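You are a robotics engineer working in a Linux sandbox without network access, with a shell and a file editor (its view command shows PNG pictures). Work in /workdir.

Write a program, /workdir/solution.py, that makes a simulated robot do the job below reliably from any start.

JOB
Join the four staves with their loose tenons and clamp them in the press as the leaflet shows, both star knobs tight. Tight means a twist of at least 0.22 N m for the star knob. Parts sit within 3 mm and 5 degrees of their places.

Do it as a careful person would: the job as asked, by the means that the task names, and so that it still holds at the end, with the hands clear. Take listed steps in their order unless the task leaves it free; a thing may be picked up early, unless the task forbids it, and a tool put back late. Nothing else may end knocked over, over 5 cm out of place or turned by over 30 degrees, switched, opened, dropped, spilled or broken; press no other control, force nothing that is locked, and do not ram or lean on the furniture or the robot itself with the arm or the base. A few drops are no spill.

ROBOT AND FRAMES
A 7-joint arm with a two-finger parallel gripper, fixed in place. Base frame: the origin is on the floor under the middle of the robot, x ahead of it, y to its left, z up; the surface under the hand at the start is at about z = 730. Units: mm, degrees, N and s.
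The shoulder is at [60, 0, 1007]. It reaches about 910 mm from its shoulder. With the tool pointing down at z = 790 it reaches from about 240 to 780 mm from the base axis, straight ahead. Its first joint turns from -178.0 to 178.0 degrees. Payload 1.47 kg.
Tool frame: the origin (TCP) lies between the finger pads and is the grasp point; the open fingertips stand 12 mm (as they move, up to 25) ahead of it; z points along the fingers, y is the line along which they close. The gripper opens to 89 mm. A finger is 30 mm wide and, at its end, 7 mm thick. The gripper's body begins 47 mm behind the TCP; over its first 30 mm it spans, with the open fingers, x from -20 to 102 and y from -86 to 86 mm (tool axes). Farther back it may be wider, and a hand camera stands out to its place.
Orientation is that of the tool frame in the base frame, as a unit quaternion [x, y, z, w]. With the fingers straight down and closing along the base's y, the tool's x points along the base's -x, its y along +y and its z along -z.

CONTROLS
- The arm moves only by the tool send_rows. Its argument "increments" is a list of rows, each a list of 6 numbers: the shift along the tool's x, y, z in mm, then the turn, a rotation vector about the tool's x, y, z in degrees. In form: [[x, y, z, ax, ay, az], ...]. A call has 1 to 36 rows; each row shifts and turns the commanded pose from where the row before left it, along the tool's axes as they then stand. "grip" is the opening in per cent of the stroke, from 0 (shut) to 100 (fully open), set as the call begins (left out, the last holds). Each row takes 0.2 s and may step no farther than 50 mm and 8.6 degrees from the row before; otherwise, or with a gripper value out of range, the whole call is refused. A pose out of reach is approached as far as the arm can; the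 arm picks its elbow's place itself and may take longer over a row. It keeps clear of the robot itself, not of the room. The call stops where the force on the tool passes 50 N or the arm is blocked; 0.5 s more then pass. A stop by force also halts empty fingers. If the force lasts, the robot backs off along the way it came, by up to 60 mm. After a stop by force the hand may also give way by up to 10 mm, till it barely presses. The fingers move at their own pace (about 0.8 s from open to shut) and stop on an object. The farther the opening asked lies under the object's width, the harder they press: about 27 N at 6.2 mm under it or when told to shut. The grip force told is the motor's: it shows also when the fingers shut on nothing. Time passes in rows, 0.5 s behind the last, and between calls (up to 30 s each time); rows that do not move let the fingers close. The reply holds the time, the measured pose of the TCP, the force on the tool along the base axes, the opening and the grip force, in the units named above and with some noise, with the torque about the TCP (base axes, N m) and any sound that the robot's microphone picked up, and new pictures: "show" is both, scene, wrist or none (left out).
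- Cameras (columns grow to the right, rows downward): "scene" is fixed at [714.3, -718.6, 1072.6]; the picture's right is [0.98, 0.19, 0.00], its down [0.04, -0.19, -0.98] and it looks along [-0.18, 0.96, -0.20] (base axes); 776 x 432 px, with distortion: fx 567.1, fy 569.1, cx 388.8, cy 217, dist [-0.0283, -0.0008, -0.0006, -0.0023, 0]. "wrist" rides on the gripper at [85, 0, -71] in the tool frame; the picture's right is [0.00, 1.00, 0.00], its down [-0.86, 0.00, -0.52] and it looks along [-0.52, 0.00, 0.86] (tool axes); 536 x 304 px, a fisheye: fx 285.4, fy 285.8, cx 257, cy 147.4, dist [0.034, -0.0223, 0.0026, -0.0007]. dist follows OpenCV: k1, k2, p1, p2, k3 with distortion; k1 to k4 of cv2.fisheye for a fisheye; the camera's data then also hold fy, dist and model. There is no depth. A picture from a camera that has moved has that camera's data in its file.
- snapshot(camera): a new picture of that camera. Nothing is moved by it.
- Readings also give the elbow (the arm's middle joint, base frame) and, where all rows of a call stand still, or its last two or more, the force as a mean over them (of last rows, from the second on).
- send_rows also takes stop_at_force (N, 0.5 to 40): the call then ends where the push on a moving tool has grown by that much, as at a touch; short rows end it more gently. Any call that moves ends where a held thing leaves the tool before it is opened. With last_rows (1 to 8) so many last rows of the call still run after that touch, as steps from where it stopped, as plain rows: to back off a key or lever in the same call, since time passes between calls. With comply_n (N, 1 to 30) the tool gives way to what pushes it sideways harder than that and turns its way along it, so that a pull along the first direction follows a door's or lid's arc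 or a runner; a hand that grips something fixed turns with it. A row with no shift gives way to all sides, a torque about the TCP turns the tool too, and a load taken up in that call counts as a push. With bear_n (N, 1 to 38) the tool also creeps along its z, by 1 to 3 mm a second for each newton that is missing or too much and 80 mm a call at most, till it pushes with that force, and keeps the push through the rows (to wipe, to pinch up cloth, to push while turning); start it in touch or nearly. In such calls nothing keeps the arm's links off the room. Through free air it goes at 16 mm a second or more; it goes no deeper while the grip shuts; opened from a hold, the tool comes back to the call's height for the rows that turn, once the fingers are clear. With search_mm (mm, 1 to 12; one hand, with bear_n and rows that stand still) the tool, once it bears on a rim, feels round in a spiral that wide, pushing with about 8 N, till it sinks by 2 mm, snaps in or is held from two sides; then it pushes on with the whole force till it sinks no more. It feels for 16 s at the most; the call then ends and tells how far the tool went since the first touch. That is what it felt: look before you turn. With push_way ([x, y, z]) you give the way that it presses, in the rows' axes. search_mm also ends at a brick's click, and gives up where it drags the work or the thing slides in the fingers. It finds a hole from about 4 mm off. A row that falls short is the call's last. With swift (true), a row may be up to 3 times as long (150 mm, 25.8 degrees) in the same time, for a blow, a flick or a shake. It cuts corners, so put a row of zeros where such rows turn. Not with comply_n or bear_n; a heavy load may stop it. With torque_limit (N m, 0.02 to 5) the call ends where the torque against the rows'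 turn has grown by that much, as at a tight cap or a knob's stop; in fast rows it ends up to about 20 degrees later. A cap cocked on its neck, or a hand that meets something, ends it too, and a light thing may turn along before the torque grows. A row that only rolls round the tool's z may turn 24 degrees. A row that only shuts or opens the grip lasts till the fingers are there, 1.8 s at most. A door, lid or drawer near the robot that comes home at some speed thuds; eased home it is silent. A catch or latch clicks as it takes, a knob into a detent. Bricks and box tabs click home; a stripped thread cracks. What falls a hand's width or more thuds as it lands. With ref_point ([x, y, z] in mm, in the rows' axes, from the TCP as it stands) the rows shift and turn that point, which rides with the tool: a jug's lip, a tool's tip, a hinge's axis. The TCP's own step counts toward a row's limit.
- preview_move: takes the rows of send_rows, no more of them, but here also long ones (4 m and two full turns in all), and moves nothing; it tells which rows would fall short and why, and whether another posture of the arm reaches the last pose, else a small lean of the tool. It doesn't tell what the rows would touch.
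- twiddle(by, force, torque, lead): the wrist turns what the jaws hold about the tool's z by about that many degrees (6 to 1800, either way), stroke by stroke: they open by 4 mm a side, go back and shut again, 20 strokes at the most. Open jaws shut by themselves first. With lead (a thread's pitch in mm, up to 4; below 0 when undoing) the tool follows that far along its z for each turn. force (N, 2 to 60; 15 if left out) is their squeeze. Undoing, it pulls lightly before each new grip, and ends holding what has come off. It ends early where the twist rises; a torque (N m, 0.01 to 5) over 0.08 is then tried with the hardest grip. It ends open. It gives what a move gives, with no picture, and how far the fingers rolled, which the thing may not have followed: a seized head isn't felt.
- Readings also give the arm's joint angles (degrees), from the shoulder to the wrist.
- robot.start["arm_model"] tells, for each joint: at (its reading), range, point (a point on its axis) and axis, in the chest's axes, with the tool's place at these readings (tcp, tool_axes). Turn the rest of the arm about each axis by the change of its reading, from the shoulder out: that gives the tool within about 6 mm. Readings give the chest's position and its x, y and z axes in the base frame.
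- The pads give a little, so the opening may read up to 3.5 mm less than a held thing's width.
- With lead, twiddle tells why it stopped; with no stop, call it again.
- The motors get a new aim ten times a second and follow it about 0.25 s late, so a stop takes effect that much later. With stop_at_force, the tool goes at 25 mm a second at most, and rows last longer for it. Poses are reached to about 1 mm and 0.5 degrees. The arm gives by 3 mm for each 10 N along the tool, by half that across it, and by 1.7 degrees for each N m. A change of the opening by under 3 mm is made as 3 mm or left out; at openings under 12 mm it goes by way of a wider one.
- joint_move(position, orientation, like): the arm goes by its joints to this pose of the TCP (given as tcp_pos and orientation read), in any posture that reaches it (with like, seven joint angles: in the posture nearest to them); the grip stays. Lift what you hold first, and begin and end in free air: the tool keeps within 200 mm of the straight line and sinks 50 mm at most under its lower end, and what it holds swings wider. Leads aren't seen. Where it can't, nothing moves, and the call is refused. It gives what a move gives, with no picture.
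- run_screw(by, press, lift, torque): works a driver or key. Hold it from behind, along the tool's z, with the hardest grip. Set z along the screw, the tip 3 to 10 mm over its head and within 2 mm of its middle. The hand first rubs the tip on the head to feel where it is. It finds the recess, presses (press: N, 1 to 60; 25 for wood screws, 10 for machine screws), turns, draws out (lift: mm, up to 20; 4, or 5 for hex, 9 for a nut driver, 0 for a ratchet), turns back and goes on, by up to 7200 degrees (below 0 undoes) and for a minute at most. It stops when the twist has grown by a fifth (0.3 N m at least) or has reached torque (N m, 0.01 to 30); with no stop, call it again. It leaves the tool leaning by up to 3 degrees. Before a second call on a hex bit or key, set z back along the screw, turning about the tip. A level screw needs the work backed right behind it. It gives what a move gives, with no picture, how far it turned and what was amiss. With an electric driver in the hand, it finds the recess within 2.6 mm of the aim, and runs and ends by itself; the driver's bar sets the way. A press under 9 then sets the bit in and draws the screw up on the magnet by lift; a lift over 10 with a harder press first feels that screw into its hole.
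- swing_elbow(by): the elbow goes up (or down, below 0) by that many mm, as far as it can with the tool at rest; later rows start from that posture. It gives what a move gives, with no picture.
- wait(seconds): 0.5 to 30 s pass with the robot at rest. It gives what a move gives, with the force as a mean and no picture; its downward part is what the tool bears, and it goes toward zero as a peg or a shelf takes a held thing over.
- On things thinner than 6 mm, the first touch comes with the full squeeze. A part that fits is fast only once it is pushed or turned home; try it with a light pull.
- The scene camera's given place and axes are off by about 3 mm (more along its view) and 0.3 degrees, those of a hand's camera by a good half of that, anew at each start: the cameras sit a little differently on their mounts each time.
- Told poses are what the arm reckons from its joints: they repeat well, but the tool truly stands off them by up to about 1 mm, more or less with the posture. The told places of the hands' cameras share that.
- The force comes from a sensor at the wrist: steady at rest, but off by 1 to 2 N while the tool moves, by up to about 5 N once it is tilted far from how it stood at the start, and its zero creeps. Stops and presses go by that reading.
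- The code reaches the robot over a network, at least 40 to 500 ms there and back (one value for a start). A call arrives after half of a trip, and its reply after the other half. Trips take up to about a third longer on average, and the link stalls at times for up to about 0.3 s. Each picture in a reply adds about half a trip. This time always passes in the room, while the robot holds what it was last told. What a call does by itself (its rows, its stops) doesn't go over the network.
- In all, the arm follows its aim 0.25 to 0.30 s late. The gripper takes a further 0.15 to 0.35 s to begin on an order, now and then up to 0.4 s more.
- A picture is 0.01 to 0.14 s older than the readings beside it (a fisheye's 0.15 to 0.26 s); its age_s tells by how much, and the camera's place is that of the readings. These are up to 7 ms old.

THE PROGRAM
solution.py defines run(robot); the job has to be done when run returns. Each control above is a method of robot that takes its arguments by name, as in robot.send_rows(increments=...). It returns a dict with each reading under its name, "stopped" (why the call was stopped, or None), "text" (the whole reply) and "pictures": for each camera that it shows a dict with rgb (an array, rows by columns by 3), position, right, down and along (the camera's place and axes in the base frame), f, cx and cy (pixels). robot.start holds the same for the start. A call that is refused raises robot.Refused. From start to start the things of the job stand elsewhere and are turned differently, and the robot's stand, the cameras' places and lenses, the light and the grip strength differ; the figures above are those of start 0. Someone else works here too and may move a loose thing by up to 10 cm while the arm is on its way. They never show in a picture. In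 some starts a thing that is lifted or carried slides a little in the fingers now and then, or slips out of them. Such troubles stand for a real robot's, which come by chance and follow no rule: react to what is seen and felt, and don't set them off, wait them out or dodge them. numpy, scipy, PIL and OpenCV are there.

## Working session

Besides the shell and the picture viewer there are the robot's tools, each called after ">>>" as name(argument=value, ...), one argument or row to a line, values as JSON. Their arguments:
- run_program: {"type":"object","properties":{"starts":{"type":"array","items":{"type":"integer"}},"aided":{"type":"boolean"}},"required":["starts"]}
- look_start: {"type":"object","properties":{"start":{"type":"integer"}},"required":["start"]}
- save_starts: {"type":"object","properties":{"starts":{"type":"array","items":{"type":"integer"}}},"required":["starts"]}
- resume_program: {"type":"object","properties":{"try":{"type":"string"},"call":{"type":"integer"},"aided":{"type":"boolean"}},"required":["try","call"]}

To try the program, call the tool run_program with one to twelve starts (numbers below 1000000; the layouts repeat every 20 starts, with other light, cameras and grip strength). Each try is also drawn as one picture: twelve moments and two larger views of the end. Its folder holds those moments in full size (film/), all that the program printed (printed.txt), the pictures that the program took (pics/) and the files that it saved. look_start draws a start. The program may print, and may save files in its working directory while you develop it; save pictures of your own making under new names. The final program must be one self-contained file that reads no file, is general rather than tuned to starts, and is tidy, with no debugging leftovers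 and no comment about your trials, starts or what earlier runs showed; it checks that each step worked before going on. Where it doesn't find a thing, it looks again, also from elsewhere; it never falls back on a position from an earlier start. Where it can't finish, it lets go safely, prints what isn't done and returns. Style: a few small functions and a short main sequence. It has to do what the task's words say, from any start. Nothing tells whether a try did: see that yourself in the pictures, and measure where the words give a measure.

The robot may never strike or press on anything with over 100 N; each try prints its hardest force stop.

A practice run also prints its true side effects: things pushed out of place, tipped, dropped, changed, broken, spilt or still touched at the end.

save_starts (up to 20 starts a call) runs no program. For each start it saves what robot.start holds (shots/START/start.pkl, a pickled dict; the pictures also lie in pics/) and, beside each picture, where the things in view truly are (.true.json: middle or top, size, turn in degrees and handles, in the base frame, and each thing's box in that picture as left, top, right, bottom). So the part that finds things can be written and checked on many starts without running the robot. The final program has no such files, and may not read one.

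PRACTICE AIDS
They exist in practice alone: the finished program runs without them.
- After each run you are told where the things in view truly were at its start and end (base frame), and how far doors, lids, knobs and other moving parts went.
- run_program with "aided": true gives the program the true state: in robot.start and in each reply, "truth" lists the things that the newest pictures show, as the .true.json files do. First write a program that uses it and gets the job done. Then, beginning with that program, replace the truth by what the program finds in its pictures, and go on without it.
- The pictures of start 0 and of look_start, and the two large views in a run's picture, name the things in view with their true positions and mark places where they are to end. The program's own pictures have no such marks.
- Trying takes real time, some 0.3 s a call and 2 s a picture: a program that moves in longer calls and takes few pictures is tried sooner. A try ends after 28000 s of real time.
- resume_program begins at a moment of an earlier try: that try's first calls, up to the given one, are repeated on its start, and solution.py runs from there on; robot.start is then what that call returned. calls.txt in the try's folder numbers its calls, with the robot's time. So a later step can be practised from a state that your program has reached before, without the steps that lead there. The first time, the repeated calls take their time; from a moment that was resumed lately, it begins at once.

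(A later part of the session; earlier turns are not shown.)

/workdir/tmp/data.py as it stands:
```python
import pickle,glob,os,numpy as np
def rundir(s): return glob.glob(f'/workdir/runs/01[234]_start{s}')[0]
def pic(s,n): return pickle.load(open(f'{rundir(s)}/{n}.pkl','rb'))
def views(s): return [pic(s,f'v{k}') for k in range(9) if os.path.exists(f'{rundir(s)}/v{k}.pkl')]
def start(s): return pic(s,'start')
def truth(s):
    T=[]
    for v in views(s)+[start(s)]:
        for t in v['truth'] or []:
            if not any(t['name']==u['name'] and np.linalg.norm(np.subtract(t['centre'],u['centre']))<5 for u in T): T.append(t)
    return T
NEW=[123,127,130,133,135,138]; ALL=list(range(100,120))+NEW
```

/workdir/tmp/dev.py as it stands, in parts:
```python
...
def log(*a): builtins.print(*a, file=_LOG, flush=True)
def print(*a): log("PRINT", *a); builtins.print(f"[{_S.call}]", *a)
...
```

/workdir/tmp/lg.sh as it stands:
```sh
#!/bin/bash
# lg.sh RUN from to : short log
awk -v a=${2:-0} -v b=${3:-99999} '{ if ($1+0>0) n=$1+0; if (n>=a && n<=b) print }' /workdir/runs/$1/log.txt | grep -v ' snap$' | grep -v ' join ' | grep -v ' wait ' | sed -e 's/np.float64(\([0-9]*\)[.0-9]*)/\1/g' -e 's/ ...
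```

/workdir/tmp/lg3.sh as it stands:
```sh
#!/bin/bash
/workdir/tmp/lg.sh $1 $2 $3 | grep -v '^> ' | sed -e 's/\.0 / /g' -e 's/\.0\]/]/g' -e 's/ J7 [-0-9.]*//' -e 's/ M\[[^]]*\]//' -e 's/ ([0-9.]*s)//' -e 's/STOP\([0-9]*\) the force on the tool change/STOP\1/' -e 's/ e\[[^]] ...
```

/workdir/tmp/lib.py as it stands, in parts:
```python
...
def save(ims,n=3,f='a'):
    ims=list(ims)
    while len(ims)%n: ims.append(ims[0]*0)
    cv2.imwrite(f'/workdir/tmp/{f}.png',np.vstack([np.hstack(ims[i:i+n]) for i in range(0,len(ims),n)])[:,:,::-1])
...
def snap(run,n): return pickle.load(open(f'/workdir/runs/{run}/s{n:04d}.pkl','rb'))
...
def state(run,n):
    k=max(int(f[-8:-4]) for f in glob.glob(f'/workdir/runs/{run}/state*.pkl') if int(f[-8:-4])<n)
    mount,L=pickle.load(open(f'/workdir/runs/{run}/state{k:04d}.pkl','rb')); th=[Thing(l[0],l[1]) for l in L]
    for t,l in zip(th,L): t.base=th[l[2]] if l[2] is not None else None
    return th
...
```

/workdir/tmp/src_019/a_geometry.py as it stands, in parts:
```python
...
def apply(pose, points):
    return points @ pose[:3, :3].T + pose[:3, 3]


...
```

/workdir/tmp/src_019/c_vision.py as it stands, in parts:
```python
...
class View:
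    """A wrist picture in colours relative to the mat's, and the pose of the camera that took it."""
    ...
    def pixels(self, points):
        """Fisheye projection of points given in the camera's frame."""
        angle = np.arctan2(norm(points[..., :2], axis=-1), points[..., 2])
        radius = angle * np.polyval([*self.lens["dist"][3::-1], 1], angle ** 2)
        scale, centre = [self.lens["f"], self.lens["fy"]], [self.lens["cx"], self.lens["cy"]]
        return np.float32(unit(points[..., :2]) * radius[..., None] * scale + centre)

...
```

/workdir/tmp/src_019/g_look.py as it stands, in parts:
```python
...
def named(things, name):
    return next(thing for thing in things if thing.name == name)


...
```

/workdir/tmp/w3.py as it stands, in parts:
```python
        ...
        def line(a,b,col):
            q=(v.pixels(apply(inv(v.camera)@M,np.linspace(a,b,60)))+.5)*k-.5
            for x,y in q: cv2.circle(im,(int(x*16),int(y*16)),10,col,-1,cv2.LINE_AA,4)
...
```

>>> run_program(
  starts=[6],
)

```text
start 6: the program ran to its end; ended at 208 s after 149 calls; force stops 0; side effects: none; picture: runs/020_start6/film.png
truly, at the start (base frame, mm): walnut stave middle [490.0, 245.0, 761.0], turned -90.0 degrees; loose tenon middle [516.0, -305.0, 760.0], turned -90.0 degrees; loose tenon middle [516.0, -355.0, 760.0], turned -90.0 degrees; maple stave middle [308.0, 259.0, 757.0], turned 103.0 degrees; loose tenon middle [516.0, -405.0, 760.0], turned -90.0 degrees; loose tenon middle [564.0, -305.0, 760.0], turned -90.0 degrees; cherry stave middle [555.0, 301.0, 758.0], turned 84.0 degrees; loose tenon middle [564.0, -355.0, 760.0], turned -90.0 degrees; loose tenon middle [564.0, -405.0, 760.0], turned -90.0 degrees; beech stave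 middle [415.0, 245.0, 759.0], turned -90.0 degrees; clamp bar middle [350.0, -60.0, 751.0], turned -90.0 degrees; nylon spacer middle [275.0, -159.0, 735.0], turned -102.0 degrees; nylon spacer middle [708.0, -345.0, 735.0], turned 31.0 degrees; star knob middle [395.0, -263.0, 752.0], turned -179.0 degrees; star knob middle [428.0, -348.0, 752.0], turned -55.0 degrees; panel press middle [505.0, -60.0, 854.0], turned -90.0 degrees
truly, at the end (base frame, mm): walnut stave middle [490.0, 245.0, 761.0], turned -90.0 degrees; loose tenon middle [516.0, -305.0, 760.0], turned -90.0 degrees; loose tenon middle [516.0, -355.0, 760.0], turned -90.0 degrees; maple stave middle [308.0, 259.0, 757.0], turned 103.0 degrees; loose tenon middle [516.0, -405.0, 760.0], turned -90.0 degrees; loose tenon middle [564.0, -305.0, 760.0], turned -90.0 degrees; cherry stave middle [555.0, 301.0, 758.0], turned 84.0 degrees; loose tenon middle [564.0, -355.0, 760.0], turned -90.0 degrees; loose tenon middle [564.0, -405.0, 760.0], turned -90.0 degrees; beech stave middle [415.0, 245.0, 759.0], turned -90.0 degrees; clamp bar middle [350.0, -60.0, 751.0], turned -90.0 degrees; nylon spacer middle [275.0, -159.0, 735.0], turned -102.0 degrees; nylon spacer middle [708.0, -345.0, 735.0], turned 31.0 degrees; star knob middle [395.0, -263.0, 752.0], turned -179.0 degrees; star knob middle [428.0, -348.0, 752.0], turned -55.0 degrees; striped board parts board middle [455.0, -60.0, 735.0], turned -90.0 degrees
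```

```bash
cd /workdir; cut -c1-230 runs/020_start6/log.txt | awk '/^scan/{s=1} !s' | grep -v 'ok  True \[ *2[0-9.]* *-2[0-9.]* 1054' | head -70; echo; awk '/^scan/{if(p)print p2"\n"p; print; next} {p2=p; p=$0} END{print p2"\n"p}' runs/020_start6/log.txt | tail -24 | cut -c1-200
```

```text
ok  True [ 390.     0.  1054.2] want [ -20.2  -24.4    0.   129.    28.    87.  -114.6] got [ -16.5  -24.3   -3.   129.1   27.    86.4 -113.2] [-11.0, 18.1, 1296.1]
-----
ok  True [ 254.  -267.  1054.2] want [ -74.2  -24.3    0.   129.    28.    87.  -114.6] got [ -70.4  -24.5   -3.1  129.2   27.    86.3 -113.4] [32.9, 69.1, 1295.2]
every row is in reach
REF True [ 268.4 -159.3 1050. ] want [-37.4 -43.3   0.  139.4  -0.   83.9 142.8] it found no way there; nothing moved
ok  False [ 268.4 -159.3 1050. ] want [-37.4 -43.3   0.  139.4  -0.   83.9 142.8] got [-102.7  -62.2   36.9  136.4   32.5   98.8  102.5] [142.8, 227.0, 1180.9]
ok  True [ 254.  -267.  1054.2] want [ -74.2  -24.3    0.   129.    28.    87.  -114.6] got [ -69.3  -24.5   -4.   129.2   26.7   86.1 -113.2] [30.1, 67.9, 1295.0]
ok  True [ 284.2 -171.4 1050. ] want [-37.4 -39.    0.  137.   -0.   82.  142.8] got [-38.5 -38.9   0.7 136.9   0.5  82.  142.2] [-51.9, 90.0, 1267.9]
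  1 send2  t26 [268.2, -159.3, 1049.7] e[-0.2 -0.  -0.3] F[-0.2, -0.4, -0.1] M[0.06, -0.03, 0.0] op88.7 J3 13.8 J7 131.2 
glide [ 268.2 -159.3 1049.7] [-57.9 -44.8  13.8 139.1   9.7  85.1 131.2] 
ok  True [ 254.  -267.  1054.2] want [ -74.2  -24.3    0.   129.    28.    87.  -114.6] got [ -68.6  -24.4   -4.7  129.2   26.6   86.1 -113.2] [29.1, 67.0, 1295.1]
REF True [ 268.4 -159.3 1020. ] want [-37.4 -43.8   0.  144.6  -0.   79.2 142.8] it found no way there; nothing moved
REF True [ 268.4 -159.3 1080. ] want [-37.4 -42.3   0.  133.9  -0.   88.4 142.8] it found no way there; nothing moved
ok  True [ 268.4 -159.3 1110. ] want [-37.4 -40.9   0.  128.1  -0.   92.8 142.8] got [-38.6 -40.8   0.8 128.    0.5  92.8 142.2] [-58.0, 95.0, 1263.2]
ok  True [ 254.  -267.  1054.2] want [ -74.2  -24.3    0.   129.    28.    87.  -114.6] got [ -70.3  -24.5   -3.1  129.2   27.    86.2 -113.3] [32.0, 69.1, 1295.1]
-----
ok  True [ 254.  -267.  1054.2] want [ -74.2  -24.3    0.   129.    28.    87.  -114.6] got [ -70.3  -24.5   -3.1  129.2   27.    86.2 -113.3] [32.0, 69.1, 1295.1]
every row is in reach
REF True [ 223.2  -79.3 1053.7] want [ -31.7  -43.5    0.   137.1    4.1  104.1 -159.1] it found no way there; nothing moved
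ok  False [ 223.2  -79.3 1053.7] want [ -31.7  -43.5    0.   137.1    4.1  104.1 -159.1] got [  -2.4  -47.   -18.8  137.    -4.7  104.3 -141.9] [-121.0, -9.0, 1243.0]
ok  True [ 254.  -267.  1054.2] want [ -74.2  -24.3    0.   129.    28.    87.  -114.6] got [ -70.6  -24.4   -2.9  129.1   27.    86.3 -113.3] [33.0, 68.2, 1296.2]
ok  True [ 241.2  -88.1 1053.7] want [ -31.3  -39.4    0.   134.8    4.2  102.2 -158.7] got [ -32.7  -39.5    1.1  135.     4.6  102.1 -159.3] [-62.0, 78.9, 1266.7]
  2 send2  t52 [223.0, -79.4, 1053.4] e[-0.2 -0.1 -0.3] F[0.1, -0.2, 0.0] M[0.04, 0.0, -0.01] op88.7 J3 -19.7 J7 -140.7 
glide [ 223.   -79.4 1053.4] [  -0.9  -47.6  -19.7  137.2   -5.2  104.2 -140.7] 
ok  True [ 254.  -267.  1054.2] want [ -74.2  -24.3    0.   129.    28.    87.  -114.6] got [ -70.5  -24.4   -3.1  129.2   27.    86.3 -113.3] [33.0, 67.9, 1294.9]
REF True [ 223.2  -79.3 1023.7] want [ -31.6  -44.3    0.   142.5    4.    99.5 -159.3] it found no way there; nothing moved
ok  True [ 223.2  -79.3 1083.7] want [ -31.8  -42.3    0.   131.5    4.1  108.5 -158.9] got [ -27.7  -42.5   -2.5  131.6    3.1  108.3 -156.7] [-82.0, 71.9, 1257.9]
ok  True [ 254.  -267.  1054.2] want [ -74.2  -24.3    0.   129.    28.    87.  -114.6] got [ -70.4  -24.2   -3.2  129.1   27.2   86.4 -113.9] [33.0, 67.0, 1296.0]
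ok  True [ 223.2  -79.3 1113.7] want [ -32.   -40.6    0.   125.5    4.2  112.8 -158.6] got [ -27.9  -40.8   -2.2  125.5    3.3  112.7 -156.2] [-74.9, 68.9, 1262.9]
ok  True [ 254.  -267.  1054.2] want [ -74.2  -24.3    0.   129.    28.    87.  -114.6] got [ -70.3  -24.2   -3.2  128.9   26.9   86.6 -113.5] [32.9, 67.1, 1295.9]
-----
ok  True [ 254.  -267.  1054.2] want [ -74.2  -24.3    0.   129.    28.    87.  -114.6] got [ -70.2  -24.2   -3.2  128.9   26.9   86.5 -113.6] [32.9, 67.1, 1295.9]
every row is in reach
REF True [ 269.3 -256.4 1053.9] want [-73.3 -44.6   0.  149.   39.9  67.1 -85. ] it found no way there; nothing moved
ok  False [ 269.3 -256.4 1053.9] want [-73.3 -44.6   0.  149.   39.9  67.1 -85. ] got [ -6.3 -72.8 -46.6 150.9 -26.2  58.8 -29.8] [-212.0, -8.2, 1128.1]
ok  True [ 254.  -267.  1054.2] want [ -74.2  -24.3    0.   129.    28.    87.  -114.6] got [ -70.5  -24.5   -3.   129.2   27.    86.3 -113.2] [33.1, 69.0, 1295.0]
REF True [ 281.9 -271.9 1053.9] want [-71.2 -40.3   0.  146.7  40.4  64.3 -84.7] it found no way there; nothing moved
ok  True [ 294.6 -287.4 1053.9] want [-69.5 -36.1   0.  144.2  40.8  61.9 -84.5] got [-69.  -36.   -0.4 144.3  40.8  61.7 -84.4] [13.1, 120.9, 1275.0]
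  3 send2  t70 [269.3, -256.9, 1053.8] e[ 0.  -0.5 -0.1] F[0.0, 0.2, -0.3] M[-0.02, -0.03, -0.02] op88.7 J3 8.5 J7 -90.5 
glide [ 269.3 -256.9 1053.8] [-85.7 -45.    8.5 148.2  46.3  72.7 -90.5] 
ok  True [ 254.  -267.  1054.2] want [ -74.2  -24.3    0.   129.    28.    87.  -114.6] got [ -75.1  -24.1    0.7  128.8   28.3   87.3 -115.1] [41.9, 68.9, 1296.0]
REF True [ 269.3 -256.4 1023.9] want [-72.5 -44.    0.  153.2  41.3  62.9 -87.8] it found no way there; nothing moved
REF True [ 269.3 -256.4 1083.9] want [-74.1 -44.6   0.  144.5  38.9  71.1 -82.5] it found no way there; nothing moved
REF True [ 269.3 -256.4 1113.9] want [-74.9 -44.1   0.  139.6  38.1  75.  -80.3] it found no way there; nothing moved

scan 0 180
ok  True [ 229.1  -61.6 1055. ] want None got [  37.2  -73.1  -24.6  143.7  -24.4  106.3 -137.5] [-139.2, -177.9, 1137.9]
ok  True [ 210.4  -54.7 1055. ] want None got [  36.1  -76.   -21.7  145.1  -22.2  108.5 -136.7] [-149.0, -176.0, 1125.0]
scan 90 180
ok  True [ 285.5  -82.1 1055. ] want [-20. -48.   0. 141.  -0.  87.  90.] got [-20.2 -48.    0.2 141.    0.   87.   89.9] [-111.1, 62.9, 1242.0]
REF True [ 266.7  -75.2 1055. ] want [-20.  -52.2   0.  142.8  -0.   89.4  90. ] it found no way there; nothing moved
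scan 170 180
ok  True [ 266.7  -75.2 1055. ] want [-20.  -52.2   0.  142.8  -0.   89.4  10. ] got [-19.1 -52.1  -0.6 142.9  -0.4  89.3  10.2] [-127.9, 64.9, 1228.1]
REF True [ 247.9  -68.4 1055. ] want [-20.  -56.6   0.  144.5  -0.   92.   10. ] it found no way there; nothing moved
scan 170 150
ok  True [ 229.1  -61.6 1055. ] want [-24.4 -32.7   0.  131.4   3.  111.1   6. ] got [-23.2 -32.9  -0.9 131.5   2.9 111.    6.4] [-46.1, 45.1, 1281.0]
ok  True [ 210.4  -54.7 1055. ] want [-24.7 -36.8   0.  134.    2.9 112.6   5.7] got [-23.2 -37.   -1.  134.2   2.7 112.4   6.4] [-63.9, 52.0, 1272.9]
scan 170 135
ok  True [ 229.1  -61.6 1055. ] want [-25.3 -20.2   0.  125.7   3.8 119.3   5.1] got [-23.7 -20.4  -1.5 125.9   3.7 119.2   5.5] [11.0, 20.0, 1299.9]
ok  True [ 210.4  -54.7 1055. ] want [-25.6 -24.1   0.  128.9   3.6 120.    4.9] got [-23.7 -24.2  -1.7 129.    3.4 119.9   5.4] [-6.9, 28.0, 1295.8]
scan 0 150
ok  True [ 229.1  -61.6 1055. ] want None got [  17.8  -98.1   -7.8  161.9  -25.2   90.6 -148.7] [-220.7, -97.0, 1017.1]
ok  True [ 210.4  -54.7 1055. ] want None got [  19.7 -101.9   -4.7  161.7  -23.2   95.4 -147.5] [-219.1, -103.9, 998.0]
scan 90 150
ok  True [ 285.5  -82.1 1055. ] want [-48.  -41.4   0.  140.   26.4  95.9  61.4] got [-46.8 -41.4  -0.7 140.1  26.   95.5  61.9] [-45.8, 111.9, 1261.0]
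REF True [ 266.7  -75.2 1055. ] want [-50.4 -45.1   0.  141.9  25.8  98.6  60. ] it found no way there; nothing moved
scan 90 130
REF True [ 229.1  -61.6 1055. ] want [-70.2 -40.7   0.  144.6  32.6 114.6  43.1] it found no way there; nothing moved
END
```

```bash
cd /workdir; bash tmp/lg3.sh 019_start313 386 410; echo; bash tmp/lg3.sh 019_start312 56 80 | head -40
```

```text
 386 send4 t658 [289.9 275.4 789.4] F[0.3 0 -1.6] op32 
 387 send12 t662 [290.2 275 1054.2] F[0.2 0.1 -1.6] op32 
 390 snap bar T[257 343 1037] y-45 t0 d[0.9 0. 0.7]
refit: press met 0.69 [398. 385.1 781.9] y-45.2 t0 moved [0.9 -0.4 -0. 0. ] T[400 385 854] y-45 t0 d[1.4 1.3 93.1]
 392 send5 t669 [397.9 385 1008.9] F[0.2 -0.3 -1.4] op32 
 393 send5 t671 [402.2 389.5 1008.3] F[-0.1 -0.1 -1.6] op32 
 394 send16 {stop_at_force: 2.5} t674 [402.5 389.5 995.2] F[0 -0.2 0.1] op32 STOP11
touch: 46 off [0.2 0.3 0. ]
 395 send6 t676 [397.9 384.5 1000.2] F[0.5 0.1 -1.3] op32 
 396 send10 {stop_at_force: 2.5} t678 [398.1 384.6 991.6] F[-0.1 -0.1 -1.4] op32 STOP9
touch: 42.4 off [-0.2 -0.3 0.1]
 397 send6 t680 [396.9 387 1000.7] F[0.2 -0.1 -1.8] op32 
 398 send10 {stop_at_force: 2.5} t682 [397.4 386.6 995.4] F[0.1 0.1 0.3] op32 STOP8
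touch: 46.2 off [0.5 0.6 -0.3]
 399 send4 t684 [397 384.1 999.8] F[0.3 0.2 -1.5] op32 
 400 send10 {stop_at_force: 2.5} t686 [397.2 384 989.5] F[0.1 -0.2 -1.6] op32 STOP10
touch: 40.3 off [0. -0.5 0.3]
 401 send23 {stop_at_force: 5} t689 [397.7 384.6 981.9] F[0.4 0 0.8] op32 STOP7
 402 send19 {stop_at_force: 5} t690 [397.7 384.6 981.9] F[0.2 0.3 0.5] op32 STOP4
 403 send19 {stop_at_force: 5} t691 [397.7 384.6 981.9] F[0.3 0.1 0.6] op32 STOP4
PRINT the bar did not go all the way in
 404 send8 t693 [398.4 384 1043.4] F[0.2 0.1 0] op0 STOP4 the held thing left the tool
PRINT the bar slipped out of the fingers
 405 send1 g15 t694 [398.4 383.8 1043.2] F[0.3 -0.1 0] op14 

refit: walnut met 0.78 [490.2 195.9 781.2] y-90 t0 moved [-0.1 0.4 0. 0. ] T[490 195 761] y-90 t0 d[0.9 -0.2 0.8]
darkness_of_holes: 0.00
easiest_grasp: cost 0 face [0. 0. 1.] lean 0 at [-0. 0. 2.9] open 40
 58 send8 g44 t110 [490 196.4 873.9] F[0 -0.1 -0.2] op40 
refit: walnut met 0.86 [490.1 195.4 781.2] y-90.1 t0 moved [0.5 -0.1 -0. -0. ] T[490 195 761] y-90 t0 d[0.4 -0.1 0.8]
 61 send4 t113 [489.7 196.4 814.4] F[0 -0.1 -0.2] op40 
 62 send8 {stop_at_force: 8} t115 [490 195.8 783.9] F[0.1 0.1 -0.1] op40 
 63 send1 g0 t116 [489.9 195.8 783.9] F[0.1 0 -0.1] op18 
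 64 send4 t118 [489.4 196.4 804.2] F[0 0.2 -1.6] op18 
 65 send12 t119 [489 196.4 860.7] F[-0.3 -0.2 -0.6] op0 STOP3 the held thing left the tool
PRINT the walnut slipped out of the fingers
 66 send1 g15 t120 [489.4 196.6 860.4] F[0 0 -0.3] op14 
 67 send8 t123 [489.9 196.2 1050.4] F[0.1 -0.1 -0.4] op14 
refit: walnut met 0.25 [490. 192.1 781.2] y-89.3 t0 moved [3.4 -0.2 -0. 0.7] T[462 195 749] y-89 t90 d[-3.3 -27.9 -11.2]
find: walnut met 0.62 [440.9 196. 748.2] y-89.1 t90 T[462 195 749] y-89 t90 d[1.3 0.8 -0.1]
darkness_of_holes: -0.02
darkness_of_holes: -0.00
easiest_grasp: None
easiest_grasp: None
easiest_grasp: None
easiest_grasp: None
PRINT the hand cannot get at the walnut
```

```bash
cd /workdir; bash tmp/lg3.sh 019_start305 508 600 | grep -v "^ *[0-9]* \(send\|join\)" | head -50; echo; bash tmp/lg3.sh 019_start319 399 412 | head -20
```

```text
refit: bar met 0.56 [454.6 41.4 941.9] y-89.2 t0 moved [1.1 -0. 0. 0.2] T[455 41 931] y90 t0 d[0.4 0.4 0.1]
==== assemble (Step(part=spacer x=-138 z=170 depth=25),) @call 508
find: spacer met 0.84 [418.2 -278.9 749.9] y-91 t0 T[417 -279 745] y-161 t0 d[0.1 -1.2 0.1]
easiest_grasp: cost 0 face [0. 0. 1.] lean 0 at [-0. 0. 17.2] open 46
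refit: spacer met 0.76 [417.8 -278.8 749.9] y-91.1 t0 moved [-0.2 -0.4 0. -0.1] T[417 -279 745] y-161 t0 d[0.3 -0.8 0.1]
PRINT the spacer slipped out of the fingers
find: spacer met 0.77 [418.1 -279.7 749.9] y-90.2 t0 T[418 -280 745] y-66 t0 d[0.3 -0.1 0.1]
easiest_grasp: cost 0 face [0. 0. 1.] lean 0 at [-0. 0. 17.2] open 46
refit: spacer met 0.80 [418.2 -279.9 749.9] y-90.2 t0 moved [0.2 0.1 0. 0. ] T[418 -280 745] y-66 t0 d[0.1 -0.2 0.1]
PRINT the spacer slipped out of the fingers
find: spacer met 0.84 [428.8 -286.1 749.9] y-89.9 t0 T[428 -286 745] y-138 t180 d[-0.1 -0.8 0.1]
easiest_grasp: cost 7.3 face [0. 0. 1.] lean 0 at [-7. 0. 17.2] open 46
refit: spacer met 0.83 [429. -285.6 749.9] y-89.1 t0 moved [-0.5 0.2 0. 0.7] T[428 -286 745] y-138 t180 d[0.4 -1. 0.1]
 558 snap spacer T[325 -22 1030] y-49 t180 d[-0.1 0.1 0.4]
refit: press met 0.71 [454.3 42.5 781.9] y-89.2 t0 moved [-0. -0.3 0. 0.2] T[455 40 854] y-90 t0 d[2.5 0.7 93.1]
 562 snap spacer T[452 180 1007] y-139 t180 d[0. -0.2 0.3]
refit: press met 0.67 [455.3 41.2 781.9] y-89.5 t0 moved [1.3 0.9 -0. -0.3] T[455 40 854] y-90 t0 d[1.2 -0.3 93.1]
touch: 24.6 off [-0.3 0.4 -0.3]
touch: 18.2 off [-0.1 -0.4 0.2]
refit: spacer met 0.66 [453.8 178.6 951.9] y-89.4 t0 moved [0.6 -0.3 0. 0. ] T[454 178 947] y-141 t180 d[0.7 0.2 0.1]
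==== assemble (Step(part=spacer x=138 z=170 depth=25),) @call 571
find: spacer met 0.75 [677.2 -285.3 739.9] y-90.5 t0 T[676 -286 735] y-124 t0 d[0.7 -1.2 0.1]
easiest_grasp: cost 2.5 face [0. 0. 1.] lean 10 at [-1.2 0. 19.5] open 46
refit: spacer met 0.80 [676.7 -285.8 739.9] y-90.4 t0 moved [0.5 -0.5 0. 0.2] T[676 -286 735] y-124 t0 d[0.2 -0.7 0.1]
 589 snap spacer T[325 112 1032] y159 t9 d[-0. 0.2 0.5]
refit: press met 0.65 [455.1 41.2 781.9] y-89.6 t0 moved [0. -0.1 0. -0.1] T[455 40 854] y-90 t0 d[1.2 -0.1 93.1]
PRINT the spacer slipped out of the fingers
find: spacer met 0.36 [204.5 -43.2 744.1] y-119.7 t49 T[391 100 752] y76 t90 d[-148.3 84.5 -156.9]

 399 send5 t744 [539.9 314 1033.1] F[0.3 -0.8 0.4] op46.4 
refit: bar met 0.46 [539.6 314.4 941.7] y-45 t0 moved [0.5 -0.2 0. 0.2] T[541 314 931] y-45 t0 d[1.3 0.7 0.3]
==== assemble (Step(part=spacer x=-138 z=170 depth=25),) @call 401
find: spacer met 0.75 [893.9 210. 739.7] y-44.7 t0 T[894 210 735] y10 t0 d[0.1 0.1 0.3]
easiest_grasp: None
easiest_grasp: None
easiest_grasp: None
easiest_grasp: None
PRINT the hand cannot get at the spacer
```

```bash
cd /workdir; bash tmp/lg3.sh 019_start305 586 640 | cut -c1-150 | head -24; cd tmp; python -c "
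from lib import *
r='019_start305'
ims=[cv2.resize(snap(r,n)['rgb'],None,fx=1.5,fy=1.5) for n in (594,597,927,930)]
save(ims,2)
"
```

```text
 586 send12 t1074 [656 -276.6 1054.6] F[-0.1 0.5 0.7] op23.2 
 589 snap spacer T[325 112 1032] y159 t9 d[-0. 0.2 0.5]
refit: press met 0.65 [455.1 41.2 781.9] y-89.6 t0 moved [0. -0.1 0. -0.1] T[455 40 854] y-90 t0 d[1.2 -0.1 93.1]
PRINT the spacer slipped out of the fingers
 591 send1 g15 t1084 [338.3 100.5 1056] F[-0.3 0.9 0.7] op14 
find: spacer met 0.36 [204.5 -43.2 744.1] y-119.7 t49 T[391 100 752] y76 t90 d[-148.3 84.5 -156.9]
find: spacer met 0.31 [228.9 60.4 744.2] y59.7 t43.2 T[391 100 752] y76 t90 d[79.3 -122.1 86.9]
find: spacer met 0.55 [823.5 389.9 745.7] y90.2 t45.9 T[454 178 947] y-141 t180 d[-291. 370.5 2.7]
easiest_grasp: None
easiest_grasp: None
easiest_grasp: None
easiest_grasp: None
PRINT the hand cannot get at the spacer
```

View /workdir/tmp/a.png

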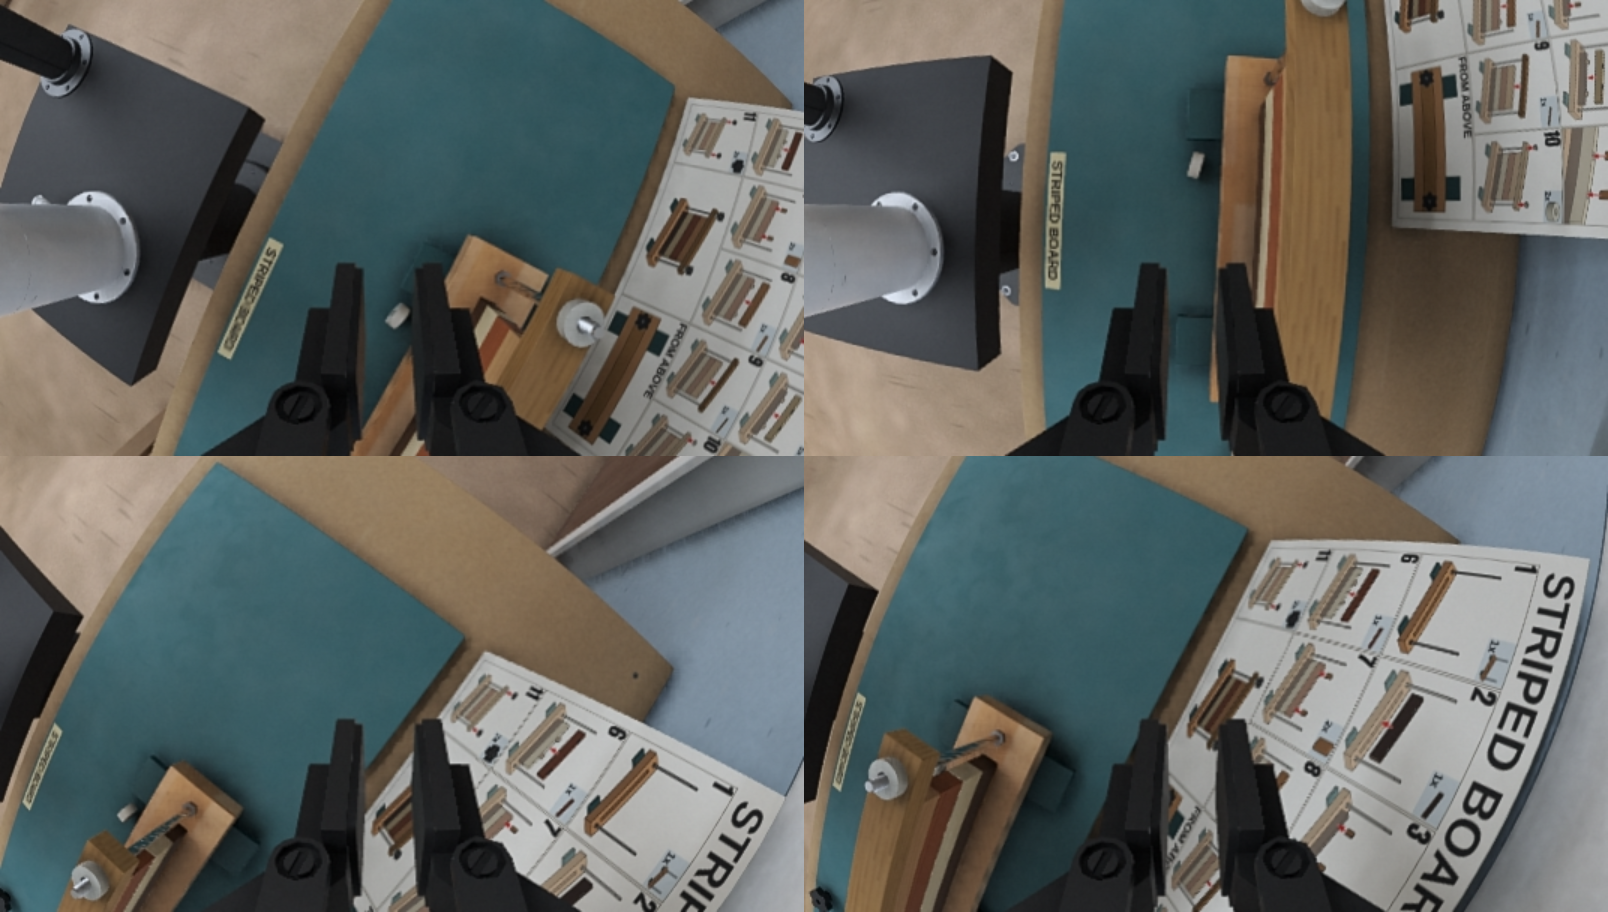

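```bash
cd /workdir; cat > tmp/st1.py <<'E'
import re,glob,sys
for run in sorted(glob.glob(f'/workdir/runs/{sys.argv[1]}_start*')):
    out=[];cur=None
    for l in open(run+'/log.txt'):
        if l.startswith('> seat'): cur=[l.split()[2][:3],0,0]; out.append(cur)
        elif l.startswith('touch') and cur: cur[1]+=1
        elif 'search_mm' in l and cur: cur[2]+=1
        elif l.startswith('PRINT'):
            w=l.split(); out.append(['!'+(w[2][:3]+'-slip' if 'slipped' in l else 'notin' if 'all the way' in l else '_'.join(w[2:5])),0,0]); cur=None
    print(run[-3:],' '.join(a+(str(b-1) if b>2 else '')+'s'*c for a,b,c in out)[:330])
E
python tmp/st1.py 019; sed -n '/^  393 /,/^  404 /p' runs/019_start313/log.txt | cut -c1-175
```

```text
300 wal7s !notin wal7ss ten ten map ten ten che ten ten bee bar14 spa spa kno7s kno5
303 wal7s ten ten map32 !maple_found_no map ten ten che ten ten bee bar4 spa4 spa kno kno6
305 wal7s !notin wal7s ten ten map3 ten ten che ten ten !bee-slip bee2 !bar-slip bar7 !spa-slip !spa-slip spa !spa-slip !hand_cannot_get !hand_cannot_get !hand_cannot_get !hand_cannot_get !hand_cannot_get !hand_cannot_get !hand_cannot_get !done:_assemble_spacer !done:_assemble_knob !done:_assemble_knob !done:_run_down_knob !done:_ti
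306 wal7s ten ten2 map ten ten che ten ten bee !fingers_were_held bar !move_was_refused: !move_was_refused: !move_was_refused: !move_was_refused: !move_was_refused: !move_was_refused: !move_was_refused: !move_was_refused: !done:_assemble_spacer !done:_assemble_spacer !done:_assemble_knob !done:_assemble_knob !done:_run_down_knob !do
307 wal ten ten map ten ten che6 ten ten bee bar3 spa spa3 !move_was_refused: !move_was_refused: !move_was_refused: !move_was_refused: !move_was_refused: !move_was_refused: !move_was_refused: !move_was_refused: !done:_assemble_knob !done:_assemble_knob !done:_run_down_knob !done:_tighten_knob !done:_tighten_knob !done:_tighten_knob 
310 wal7s ten ten map ten ten che ten ten bee bar6 !move_was_refused: !move_was_refused: !move_was_refused: !move_was_refused: !move_was_refused: !move_was_refused: !move_was_refused: !move_was_refused: !done:_assemble_spacer !done:_assemble_spacer !done:_assemble_knob !done:_assemble_knob !done:_run_down_knob !done:_tighten_knob !d
311 wal7s ten ten2 map3 ten2 ten8ss !notin ten che ten ten bee bar spa spa2 kno kno
312 !wal-slip !hand_cannot_get !hand_cannot_get !hand_cannot_get !hand_cannot_get !hand_cannot_get !hand_cannot_get !hand_cannot_get !done:_assemble_walnut !done:_assemble_tenon !done:_assemble_tenon !done:_assemble_maple !done:_assemble_tenon !done:_assemble_tenon !done:_assemble_cherry !done:_assemble_tenon !done:_assemble_tenon !
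313 wal7s ten ten map ten ten che ten ten bee bar3 !notin !bar-slip !press_is_nowhere !press_is_nowhere !press_is_nowhere !press_is_nowhere !press_is_nowhere !press_is_nowhere !done:_assemble_bar !done:_assemble_spacer !done:_assemble_spacer !done:_assemble_knob !done:_assemble_knob !done:_run_down_knob !done:_tighten_knob !done:_ti
315 wal6 ten ten map3 ten ten che ten ten bee2 bar5 spa4 spa kno kno
318 wal7s !notin wal8s !notin wal !wal-slip wal7s !notin wal7ss ten ten2 map ten ten che ten ten2 bee bar6 spa spa8s kno kno3
319 wal ten ten map ten ten che ten ten bee bar7 !hand_cannot_get !hand_cannot_get !hand_cannot_get !hand_cannot_get !hand_cannot_get !hand_cannot_get !hand_cannot_get !hand_cannot_get !done:_assemble_spacer !done:_assemble_spacer !done:_assemble_knob !done:_assemble_knob !done:_run_down_knob !done:_tighten_knob !done:_tighten_knob 
  393 send5  t671 [402.2, 389.5, 1008.3] e[-0.2  0.3  0.1] F[-0.1, -0.1, -1.6] M[0.0, -0.02, -0.02] op32.0 J3 -3.5 J7 -86.5 
  394 send16 {'stop_at_force': 2.5} t674 [402.5, 389.5, 995.2] e[0.1 0.3 9. ] F[0.0, -0.2, 0.1] M[0.03, 0.03, -0.01] op32.0 J3 -3.3 J7 -86.5 stopped in row 11: the force on th
touch: 46.0 off [0.2 0.3 0. ] (0.0s)
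  395 send6  t676 [397.9, 384.5, 1000.2] e[-0.2 -0.5  0. ] F[0.5, 0.1, -1.3] M[-0.01, 0.09, -0.02] op32.0 J3 -3.2 J7 -86.4 
  396 send10 {'stop_at_force': 2.5} t678 [398.1, 384.6, 991.6] e[-0.  -0.4  3.4] F[-0.1, -0.1, -1.4] M[0.01, -0.01, -0.02] op32.0 J3 -3.0 J7 -85.8 stopped in row 9: the force 
touch: 42.4 off [-0.2 -0.3  0.1] (0.0s)
  397 send6  t680 [396.9, 387.0, 1000.7] e[-0.4  1.2  0.5] F[0.2, -0.1, -1.8] M[0.01, 0.04, -0.02] op32.0 J3 -2.9 J7 -86.8 
  398 send10 {'stop_at_force': 2.5} t682 [397.4, 386.6, 995.4] e[0.1 0.8 7.2] F[0.1, 0.1, 0.3] M[-0.04, -0.05, -0.05] op32.0 J3 -2.8 J7 -87.3 stopped in row 8: the force on th
touch: 46.2 off [ 0.5  0.6 -0.3] (0.0s)
  399 send4  t684 [397.0, 384.1, 999.8] e[-0.5 -0.3 -0.4] F[0.3, 0.2, -1.5] M[-0.04, 0.05, -0.02] op32.0 J3 -2.7 J7 -85.6 
  400 send10 {'stop_at_force': 2.5} t686 [397.2, 384.0, 989.5] e[-0.3 -0.4  1.3] F[0.1, -0.2, -1.6] M[0.02, 0.02, -0.02] op32.0 J3 -2.6 J7 -85.3 stopped in row 10: the force o
touch: 40.3 off [ 0.  -0.5  0.3] (0.0s)
  401 send23 {'stop_at_force': 5} t689 [397.7, 384.6, 981.9] e[ 0.5  0.6 34.7] F[0.4, 0.0, 0.8] M[0.04, 0.0, -0.01] op32.0 J3 -2.4 J7 -84.9 stopped in row 7: the force on the 
  402 send19 {'stop_at_force': 5} t690 [397.7, 384.6, 981.9] e[ 0.5  0.6 34.7] F[0.2, 0.3, 0.5] M[-0.1, -0.16, -0.02] op32.0 J3 -2.3 J7 -84.9 stopped in row 4: the force on th
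  403 send19 {'stop_at_force': 5} t691 [397.7, 384.6, 981.9] e[ 0.5  0.6 34.7] F[0.3, 0.1, 0.6] M[0.01, 0.03, -0.01] op32.0 J3 -2.2 J7 -84.9 stopped in row 4: the force on the
PRINT the bar did not go all the way in
  404 send8  t693 [398.4, 384.0, 1043.4] e[  0.7  -0.6 -14. ] F[0.2, 0.1, 0.0] M[-0.02, 0.03, -0.02] op0.0 J3 -1.7 J7 -85.5 stopped in row 4: the held thing left the tool; the
```

```bash
cd /workdir/tmp; cat > f1.py <<'E'
from lib import *
r='019_start305'; th=state(r,590); P=named(th,'press').pose
# orthographic picture of the plane of the feet's tops
ims=[]
for n in (597,930,594):
    c=snap(r,n); v=View(c,c['tool']@c['mount'])
    g=np.dstack(np.meshgrid(np.arange(-180,180,.25),np.arange(-100,100,.5),[-30]))
    im=cv2.remap(c['rgb'],v.pixels(apply(inv(v.camera)@P,g)),None,cv2.INTER_CUBIC); im=np.clip(im*2.0,0,255).astype(np.uint8)
    for x in range(-160,161,20): cv2.line(im,(4*(x+180),0),(4*(x+180),12),(255,0,0)); cv2.putText(im,str(x),(4*(x+180)-12,25),0,.4,(255,255,0))
    for y in (-75,75): cv2.line(im,(0,2*(y+100)),(30,2*(y+100)),(255,0,0))
    ims.append(im)
save(ims[:2],1)
E
python f1.py
```

```text
(no output)
```

View /workdir/tmp/a.png

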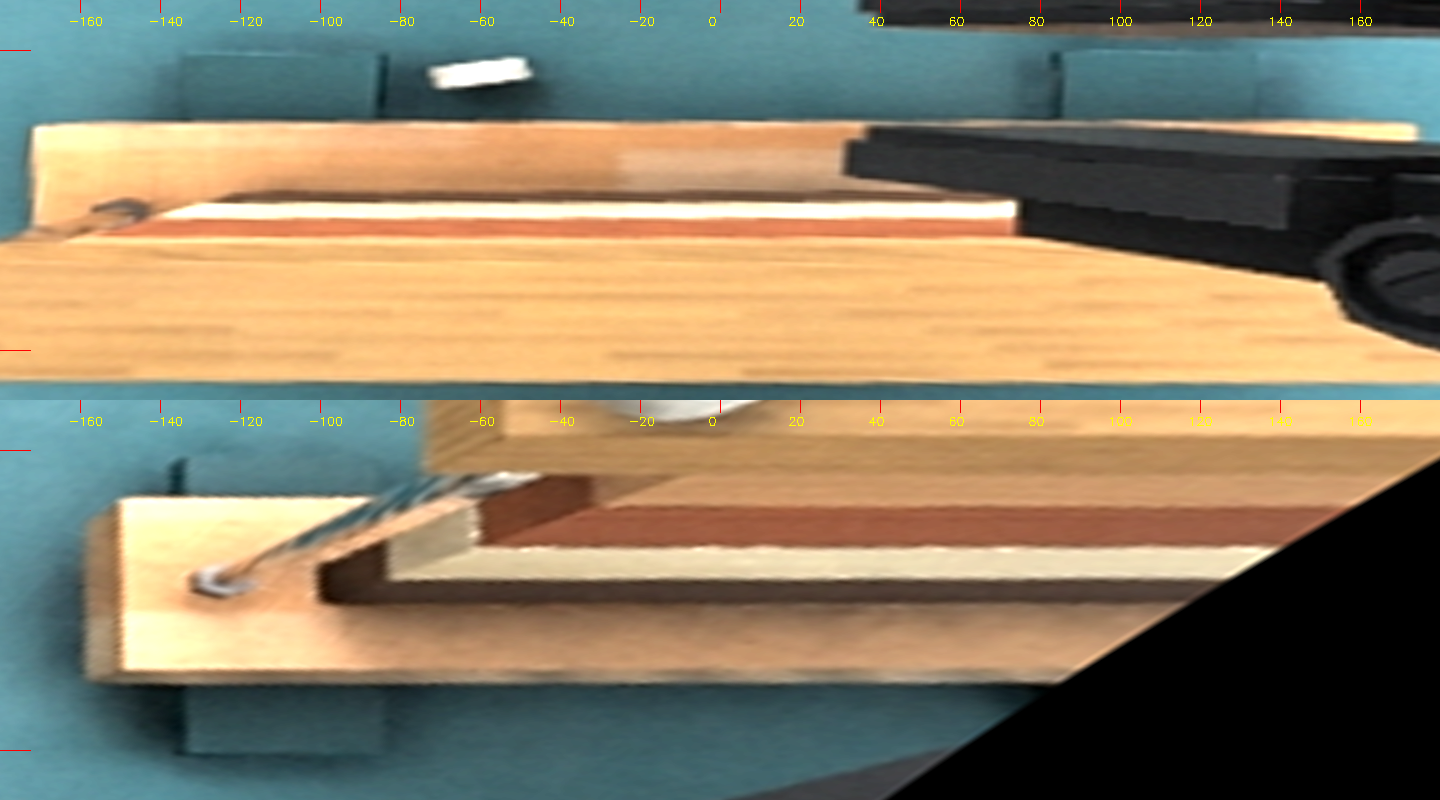

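```bash
cd /workdir; cat > tmp/w1.py <<'E'
import re,sys
for run in sys.argv[2:]:
    on=False; print('==',run); L=[]
    for l in open(f'/workdir/runs/{run}/log.txt'):
        if l.startswith('refit: press'): last=l
        if ' snap '+sys.argv[1] in l: sn=l
        if l.startswith('> seat'):
            on=l.split()[2]==sys.argv[1]
            if on: g=[float(x) for x in re.search(r'\[(.*)\]',l)[1].split()]; print('  ',re.search(r'y\S+',last)[0],re.search(r'd\(local\).*',last)[0],re.search(r'T\[.*?\] y\S+',last)[0],'hold',re.search(r'y\S+ t\S+ d\(local\).*',sn)[0]); s=''
        elif on and l.startswith('touch'): s+=' '+l.split()[1]
        elif on and ('search_mm' in l or "force': 5" in l):
            p=[float(x) for x in re.search(r' t\d+ \[(.*?)\]',l)[1].split(',')]
            s+=(' S' if 'search' in l else ' H')+f'({p[0]-g[0]:.1f},{p[1]-g[1]:.1f},{p[2]-g[2]:.1f})'
        elif on and (l.startswith('PRINT') or "'grip'" in l): print('     ',s,l[:40].strip() if 'PRINT' in l else ''); on=False
E
python tmp/w1.py walnut runs/019_start3{00,03,05,06,07,10,11,13,15,18,19} 2>&1 | head -0; python tmp/w1.py walnut 019_start3{00,03,05,06,07,10,11,13,15,18,19}
```

```text
== 019_start300
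   y-44.6 d(local)[ 1.2  0.9 91.5] (0.0s) T[506.0, 279.0, 854.0] y-45.0 hold y135.0 t0 d(local)[ 0.2  1.  -1.5]
       12.0 11.8 12.4 11.9 11.9 11.7 11.9 11.9 S(1.5,-2.6,5.4) H(1.6,-2.5,5.3) H(1.5,-2.3,5.3) H(1.6,-2.3,5.3) PRINT the walnut did not go all the way
   y-44.7 d(local)[ 2.1  2.1 91.5] (0.0s) T[506.0, 279.0, 854.0] y-45.0 hold y-45.0 t0 d(local)[-0.9 -0.6 -1.4]
       11.9 12.1 11.6 11.9 11.7 11.6 11.6 11.7 S(2.0,-0.6,5.4) S(0.4,1.2,-1.0) 
== 019_start303
   y-90.0 d(local)[-0.1  0.7 92.5] (0.0s) T[505.0, 190.0, 854.0] y-90.0 hold y90.0 t0 d(local)[-0.8  0.4 -0.3]
       12.2 11.8 12.0 12.0 12.3 13.2 12.0 12.0 S(-0.3,-0.5,-0.5) 
== 019_start305
   y-89.7 d(local)[ 0.6  0.7 93.1] (0.0s) T[455.0, 40.0, 854.0] y-90.0 hold y90.0 t0 d(local)[-0.7  0.   0.8]
       11.9 11.7 12.7 11.7 11.7 11.7 11.2 11.7 S(1.1,1.2,4.9) H(1.2,1.2,4.9) H(1.2,1.2,4.9) H(1.2,1.2,4.8) PRINT the walnut did not go all the way
   y-89.7 d(local)[ 1.2 -0.7 93.1] (0.0s) T[455.0, 40.0, 854.0] y-90.0 hold y-90.0 t0 d(local)[-0.6  0.2  0.4]
       12.2 12.0 12.3 12.0 11.9 12.0 12.1 11.9 S(-1.3,-1.5,-0.5) 
== 019_start306
   y-90.1 d(local)[-0.6 -0.3 92.4] (0.0s) T[505.0, -60.0, 854.0] y-90.0 hold y-90.0 t0 d(local)[-0.2 -0.1 -0.4]
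       12.2 12.2 11.9 12.3 12.1 12.2 11.9 11.8 S(-0.6,0.6,-0.4) 
== 019_start307
   y-90.0 d(local)[-0.4  0.2 92.6] (0.0s) T[455.0, 140.0, 854.0] y-90.0 hold y90.0 t8 d(local)[-1.2  0.4 -0.1]
       12.6 5.3 H(0.2,0.6,0.2) 
== 019_start310
   y-90.0 d(local)[ 0.3  0.4 92.5] (0.0s) T[505.0, -160.0, 854.0] y-90.0 hold y-90.0 t0 d(local)[-0.4 -0.   0.2]
       12.1 11.9 11.7 11.6 11.6 11.7 11.7 11.3 S(0.6,-0.7,-1.2) 
== 019_start311
   y-89.8 d(local)[-0.3 -0.4 92.9] (0.0s) T[505.0, -60.0, 854.0] y-90.0 hold y-90.0 t0 d(local)[ 0.6 -0.5  0.1]
       12.0 11.6 12.1 12.0 12.0 12.3 12.1 11.9 S(-1.4,-4.6,3.4) H(-1.5,-4.5,3.4) H(-1.4,-4.4,3.4) H(-1.3,-4.3,3.4) 
== 019_start313
   y-45.2 d(local)[ 1.7  0.5 93. ] (0.0s) T[400.0, 385.0, 854.0] y-45.0 hold y-45.0 t0 d(local)[-0.3  0.4  0.2]
       11.8 12.2 12.4 11.9 11.9 11.7 12.0 11.2 S(0.9,-1.2,-0.6) 
== 019_start315
   y-45.0 d(local)[-0.5  0.1 92.1] (0.0s) T[470.0, 385.0, 854.0] y-45.0 hold y-45.0 t0 d(local)[-0.7 -0.1 -0. ]
       12.1 11.5 13.0 12.3 11.1 11.2 4.9 H(0.3,0.5,0.6) 
== 019_start318
   y-45.2 d(local)[-0.8  1.1 92.6] (0.0s) T[470.0, 315.0, 854.0] y-45.0 hold y-45.0 t0 d(local)[-0.2  0.2 -2.9]
       14.4 14.0 14.2 14.3 14.3 14.8 14.3 14.1 S(-1.3,1.8,7.8) H(-1.2,1.9,7.8) H(-1.2,1.9,7.8) H(-1.2,2.0,7.8) PRINT the walnut did not go all the way
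   y-45.2 d(local)[-0.6  1.  92.6] (0.0s) T[470.0, 315.0, 854.0] y-45.0 hold y135.0 t0 d(local)[ 0.7  0.2 -0.2]
       22.9 23.0 22.9 22.9 22.9 22.7 22.7 22.7 22.6 S(0.8,0.1,16.3) H(1.0,0.2,16.3) H(1.0,0.2,16.3) H(0.9,0.2,16.2) PRINT the walnut did not go all the way
   y-45.3 d(local)[-0.6  1.5 92.6] (0.0s) T[470.0, 315.0, 854.0] y-45.0 hold y135.0 t0 d(local)[ 0.7 -0.3 -0.3]
       PRINT the walnut slipped out of the fing
   y-45.1 d(local)[-1.4  1.1 92.6] (0.0s) T[470.0, 315.0, 854.0] y-45.0 hold y-45.0 t1 d(local)[-0.7  0.6 -0.4]
       12.0 12.0 11.9 12.0 11.8 11.9 11.7 11.9 S(0.5,0.0,5.4) H(0.6,0.2,5.4) H(0.6,0.2,5.4) H(0.5,0.3,5.4) PRINT the walnut did not go all the way
   y-45.2 d(local)[-0.8  1.4 92.6] (0.0s) T[470.0, 315.0, 854.0] y-45.0 hold y135.0 t0 d(local)[ 0.4 -0.1 -0. ]
       12.1 11.9 12.0 12.2 11.8 11.7 12.0 12.0 S(0.9,0.0,5.6) S(-0.7,-0.9,-1.3) 
== 019_start319
   y-45.1 d(local)[-0.2  0.4 93.3] (0.0s) T[541.0, 315.0, 854.0] y-45.0 hold y-45.0 t0 d(local)[ 0.1 -0.2  0.9]
       12.3 5.3 H(0.0,0.1,0.2) 
```

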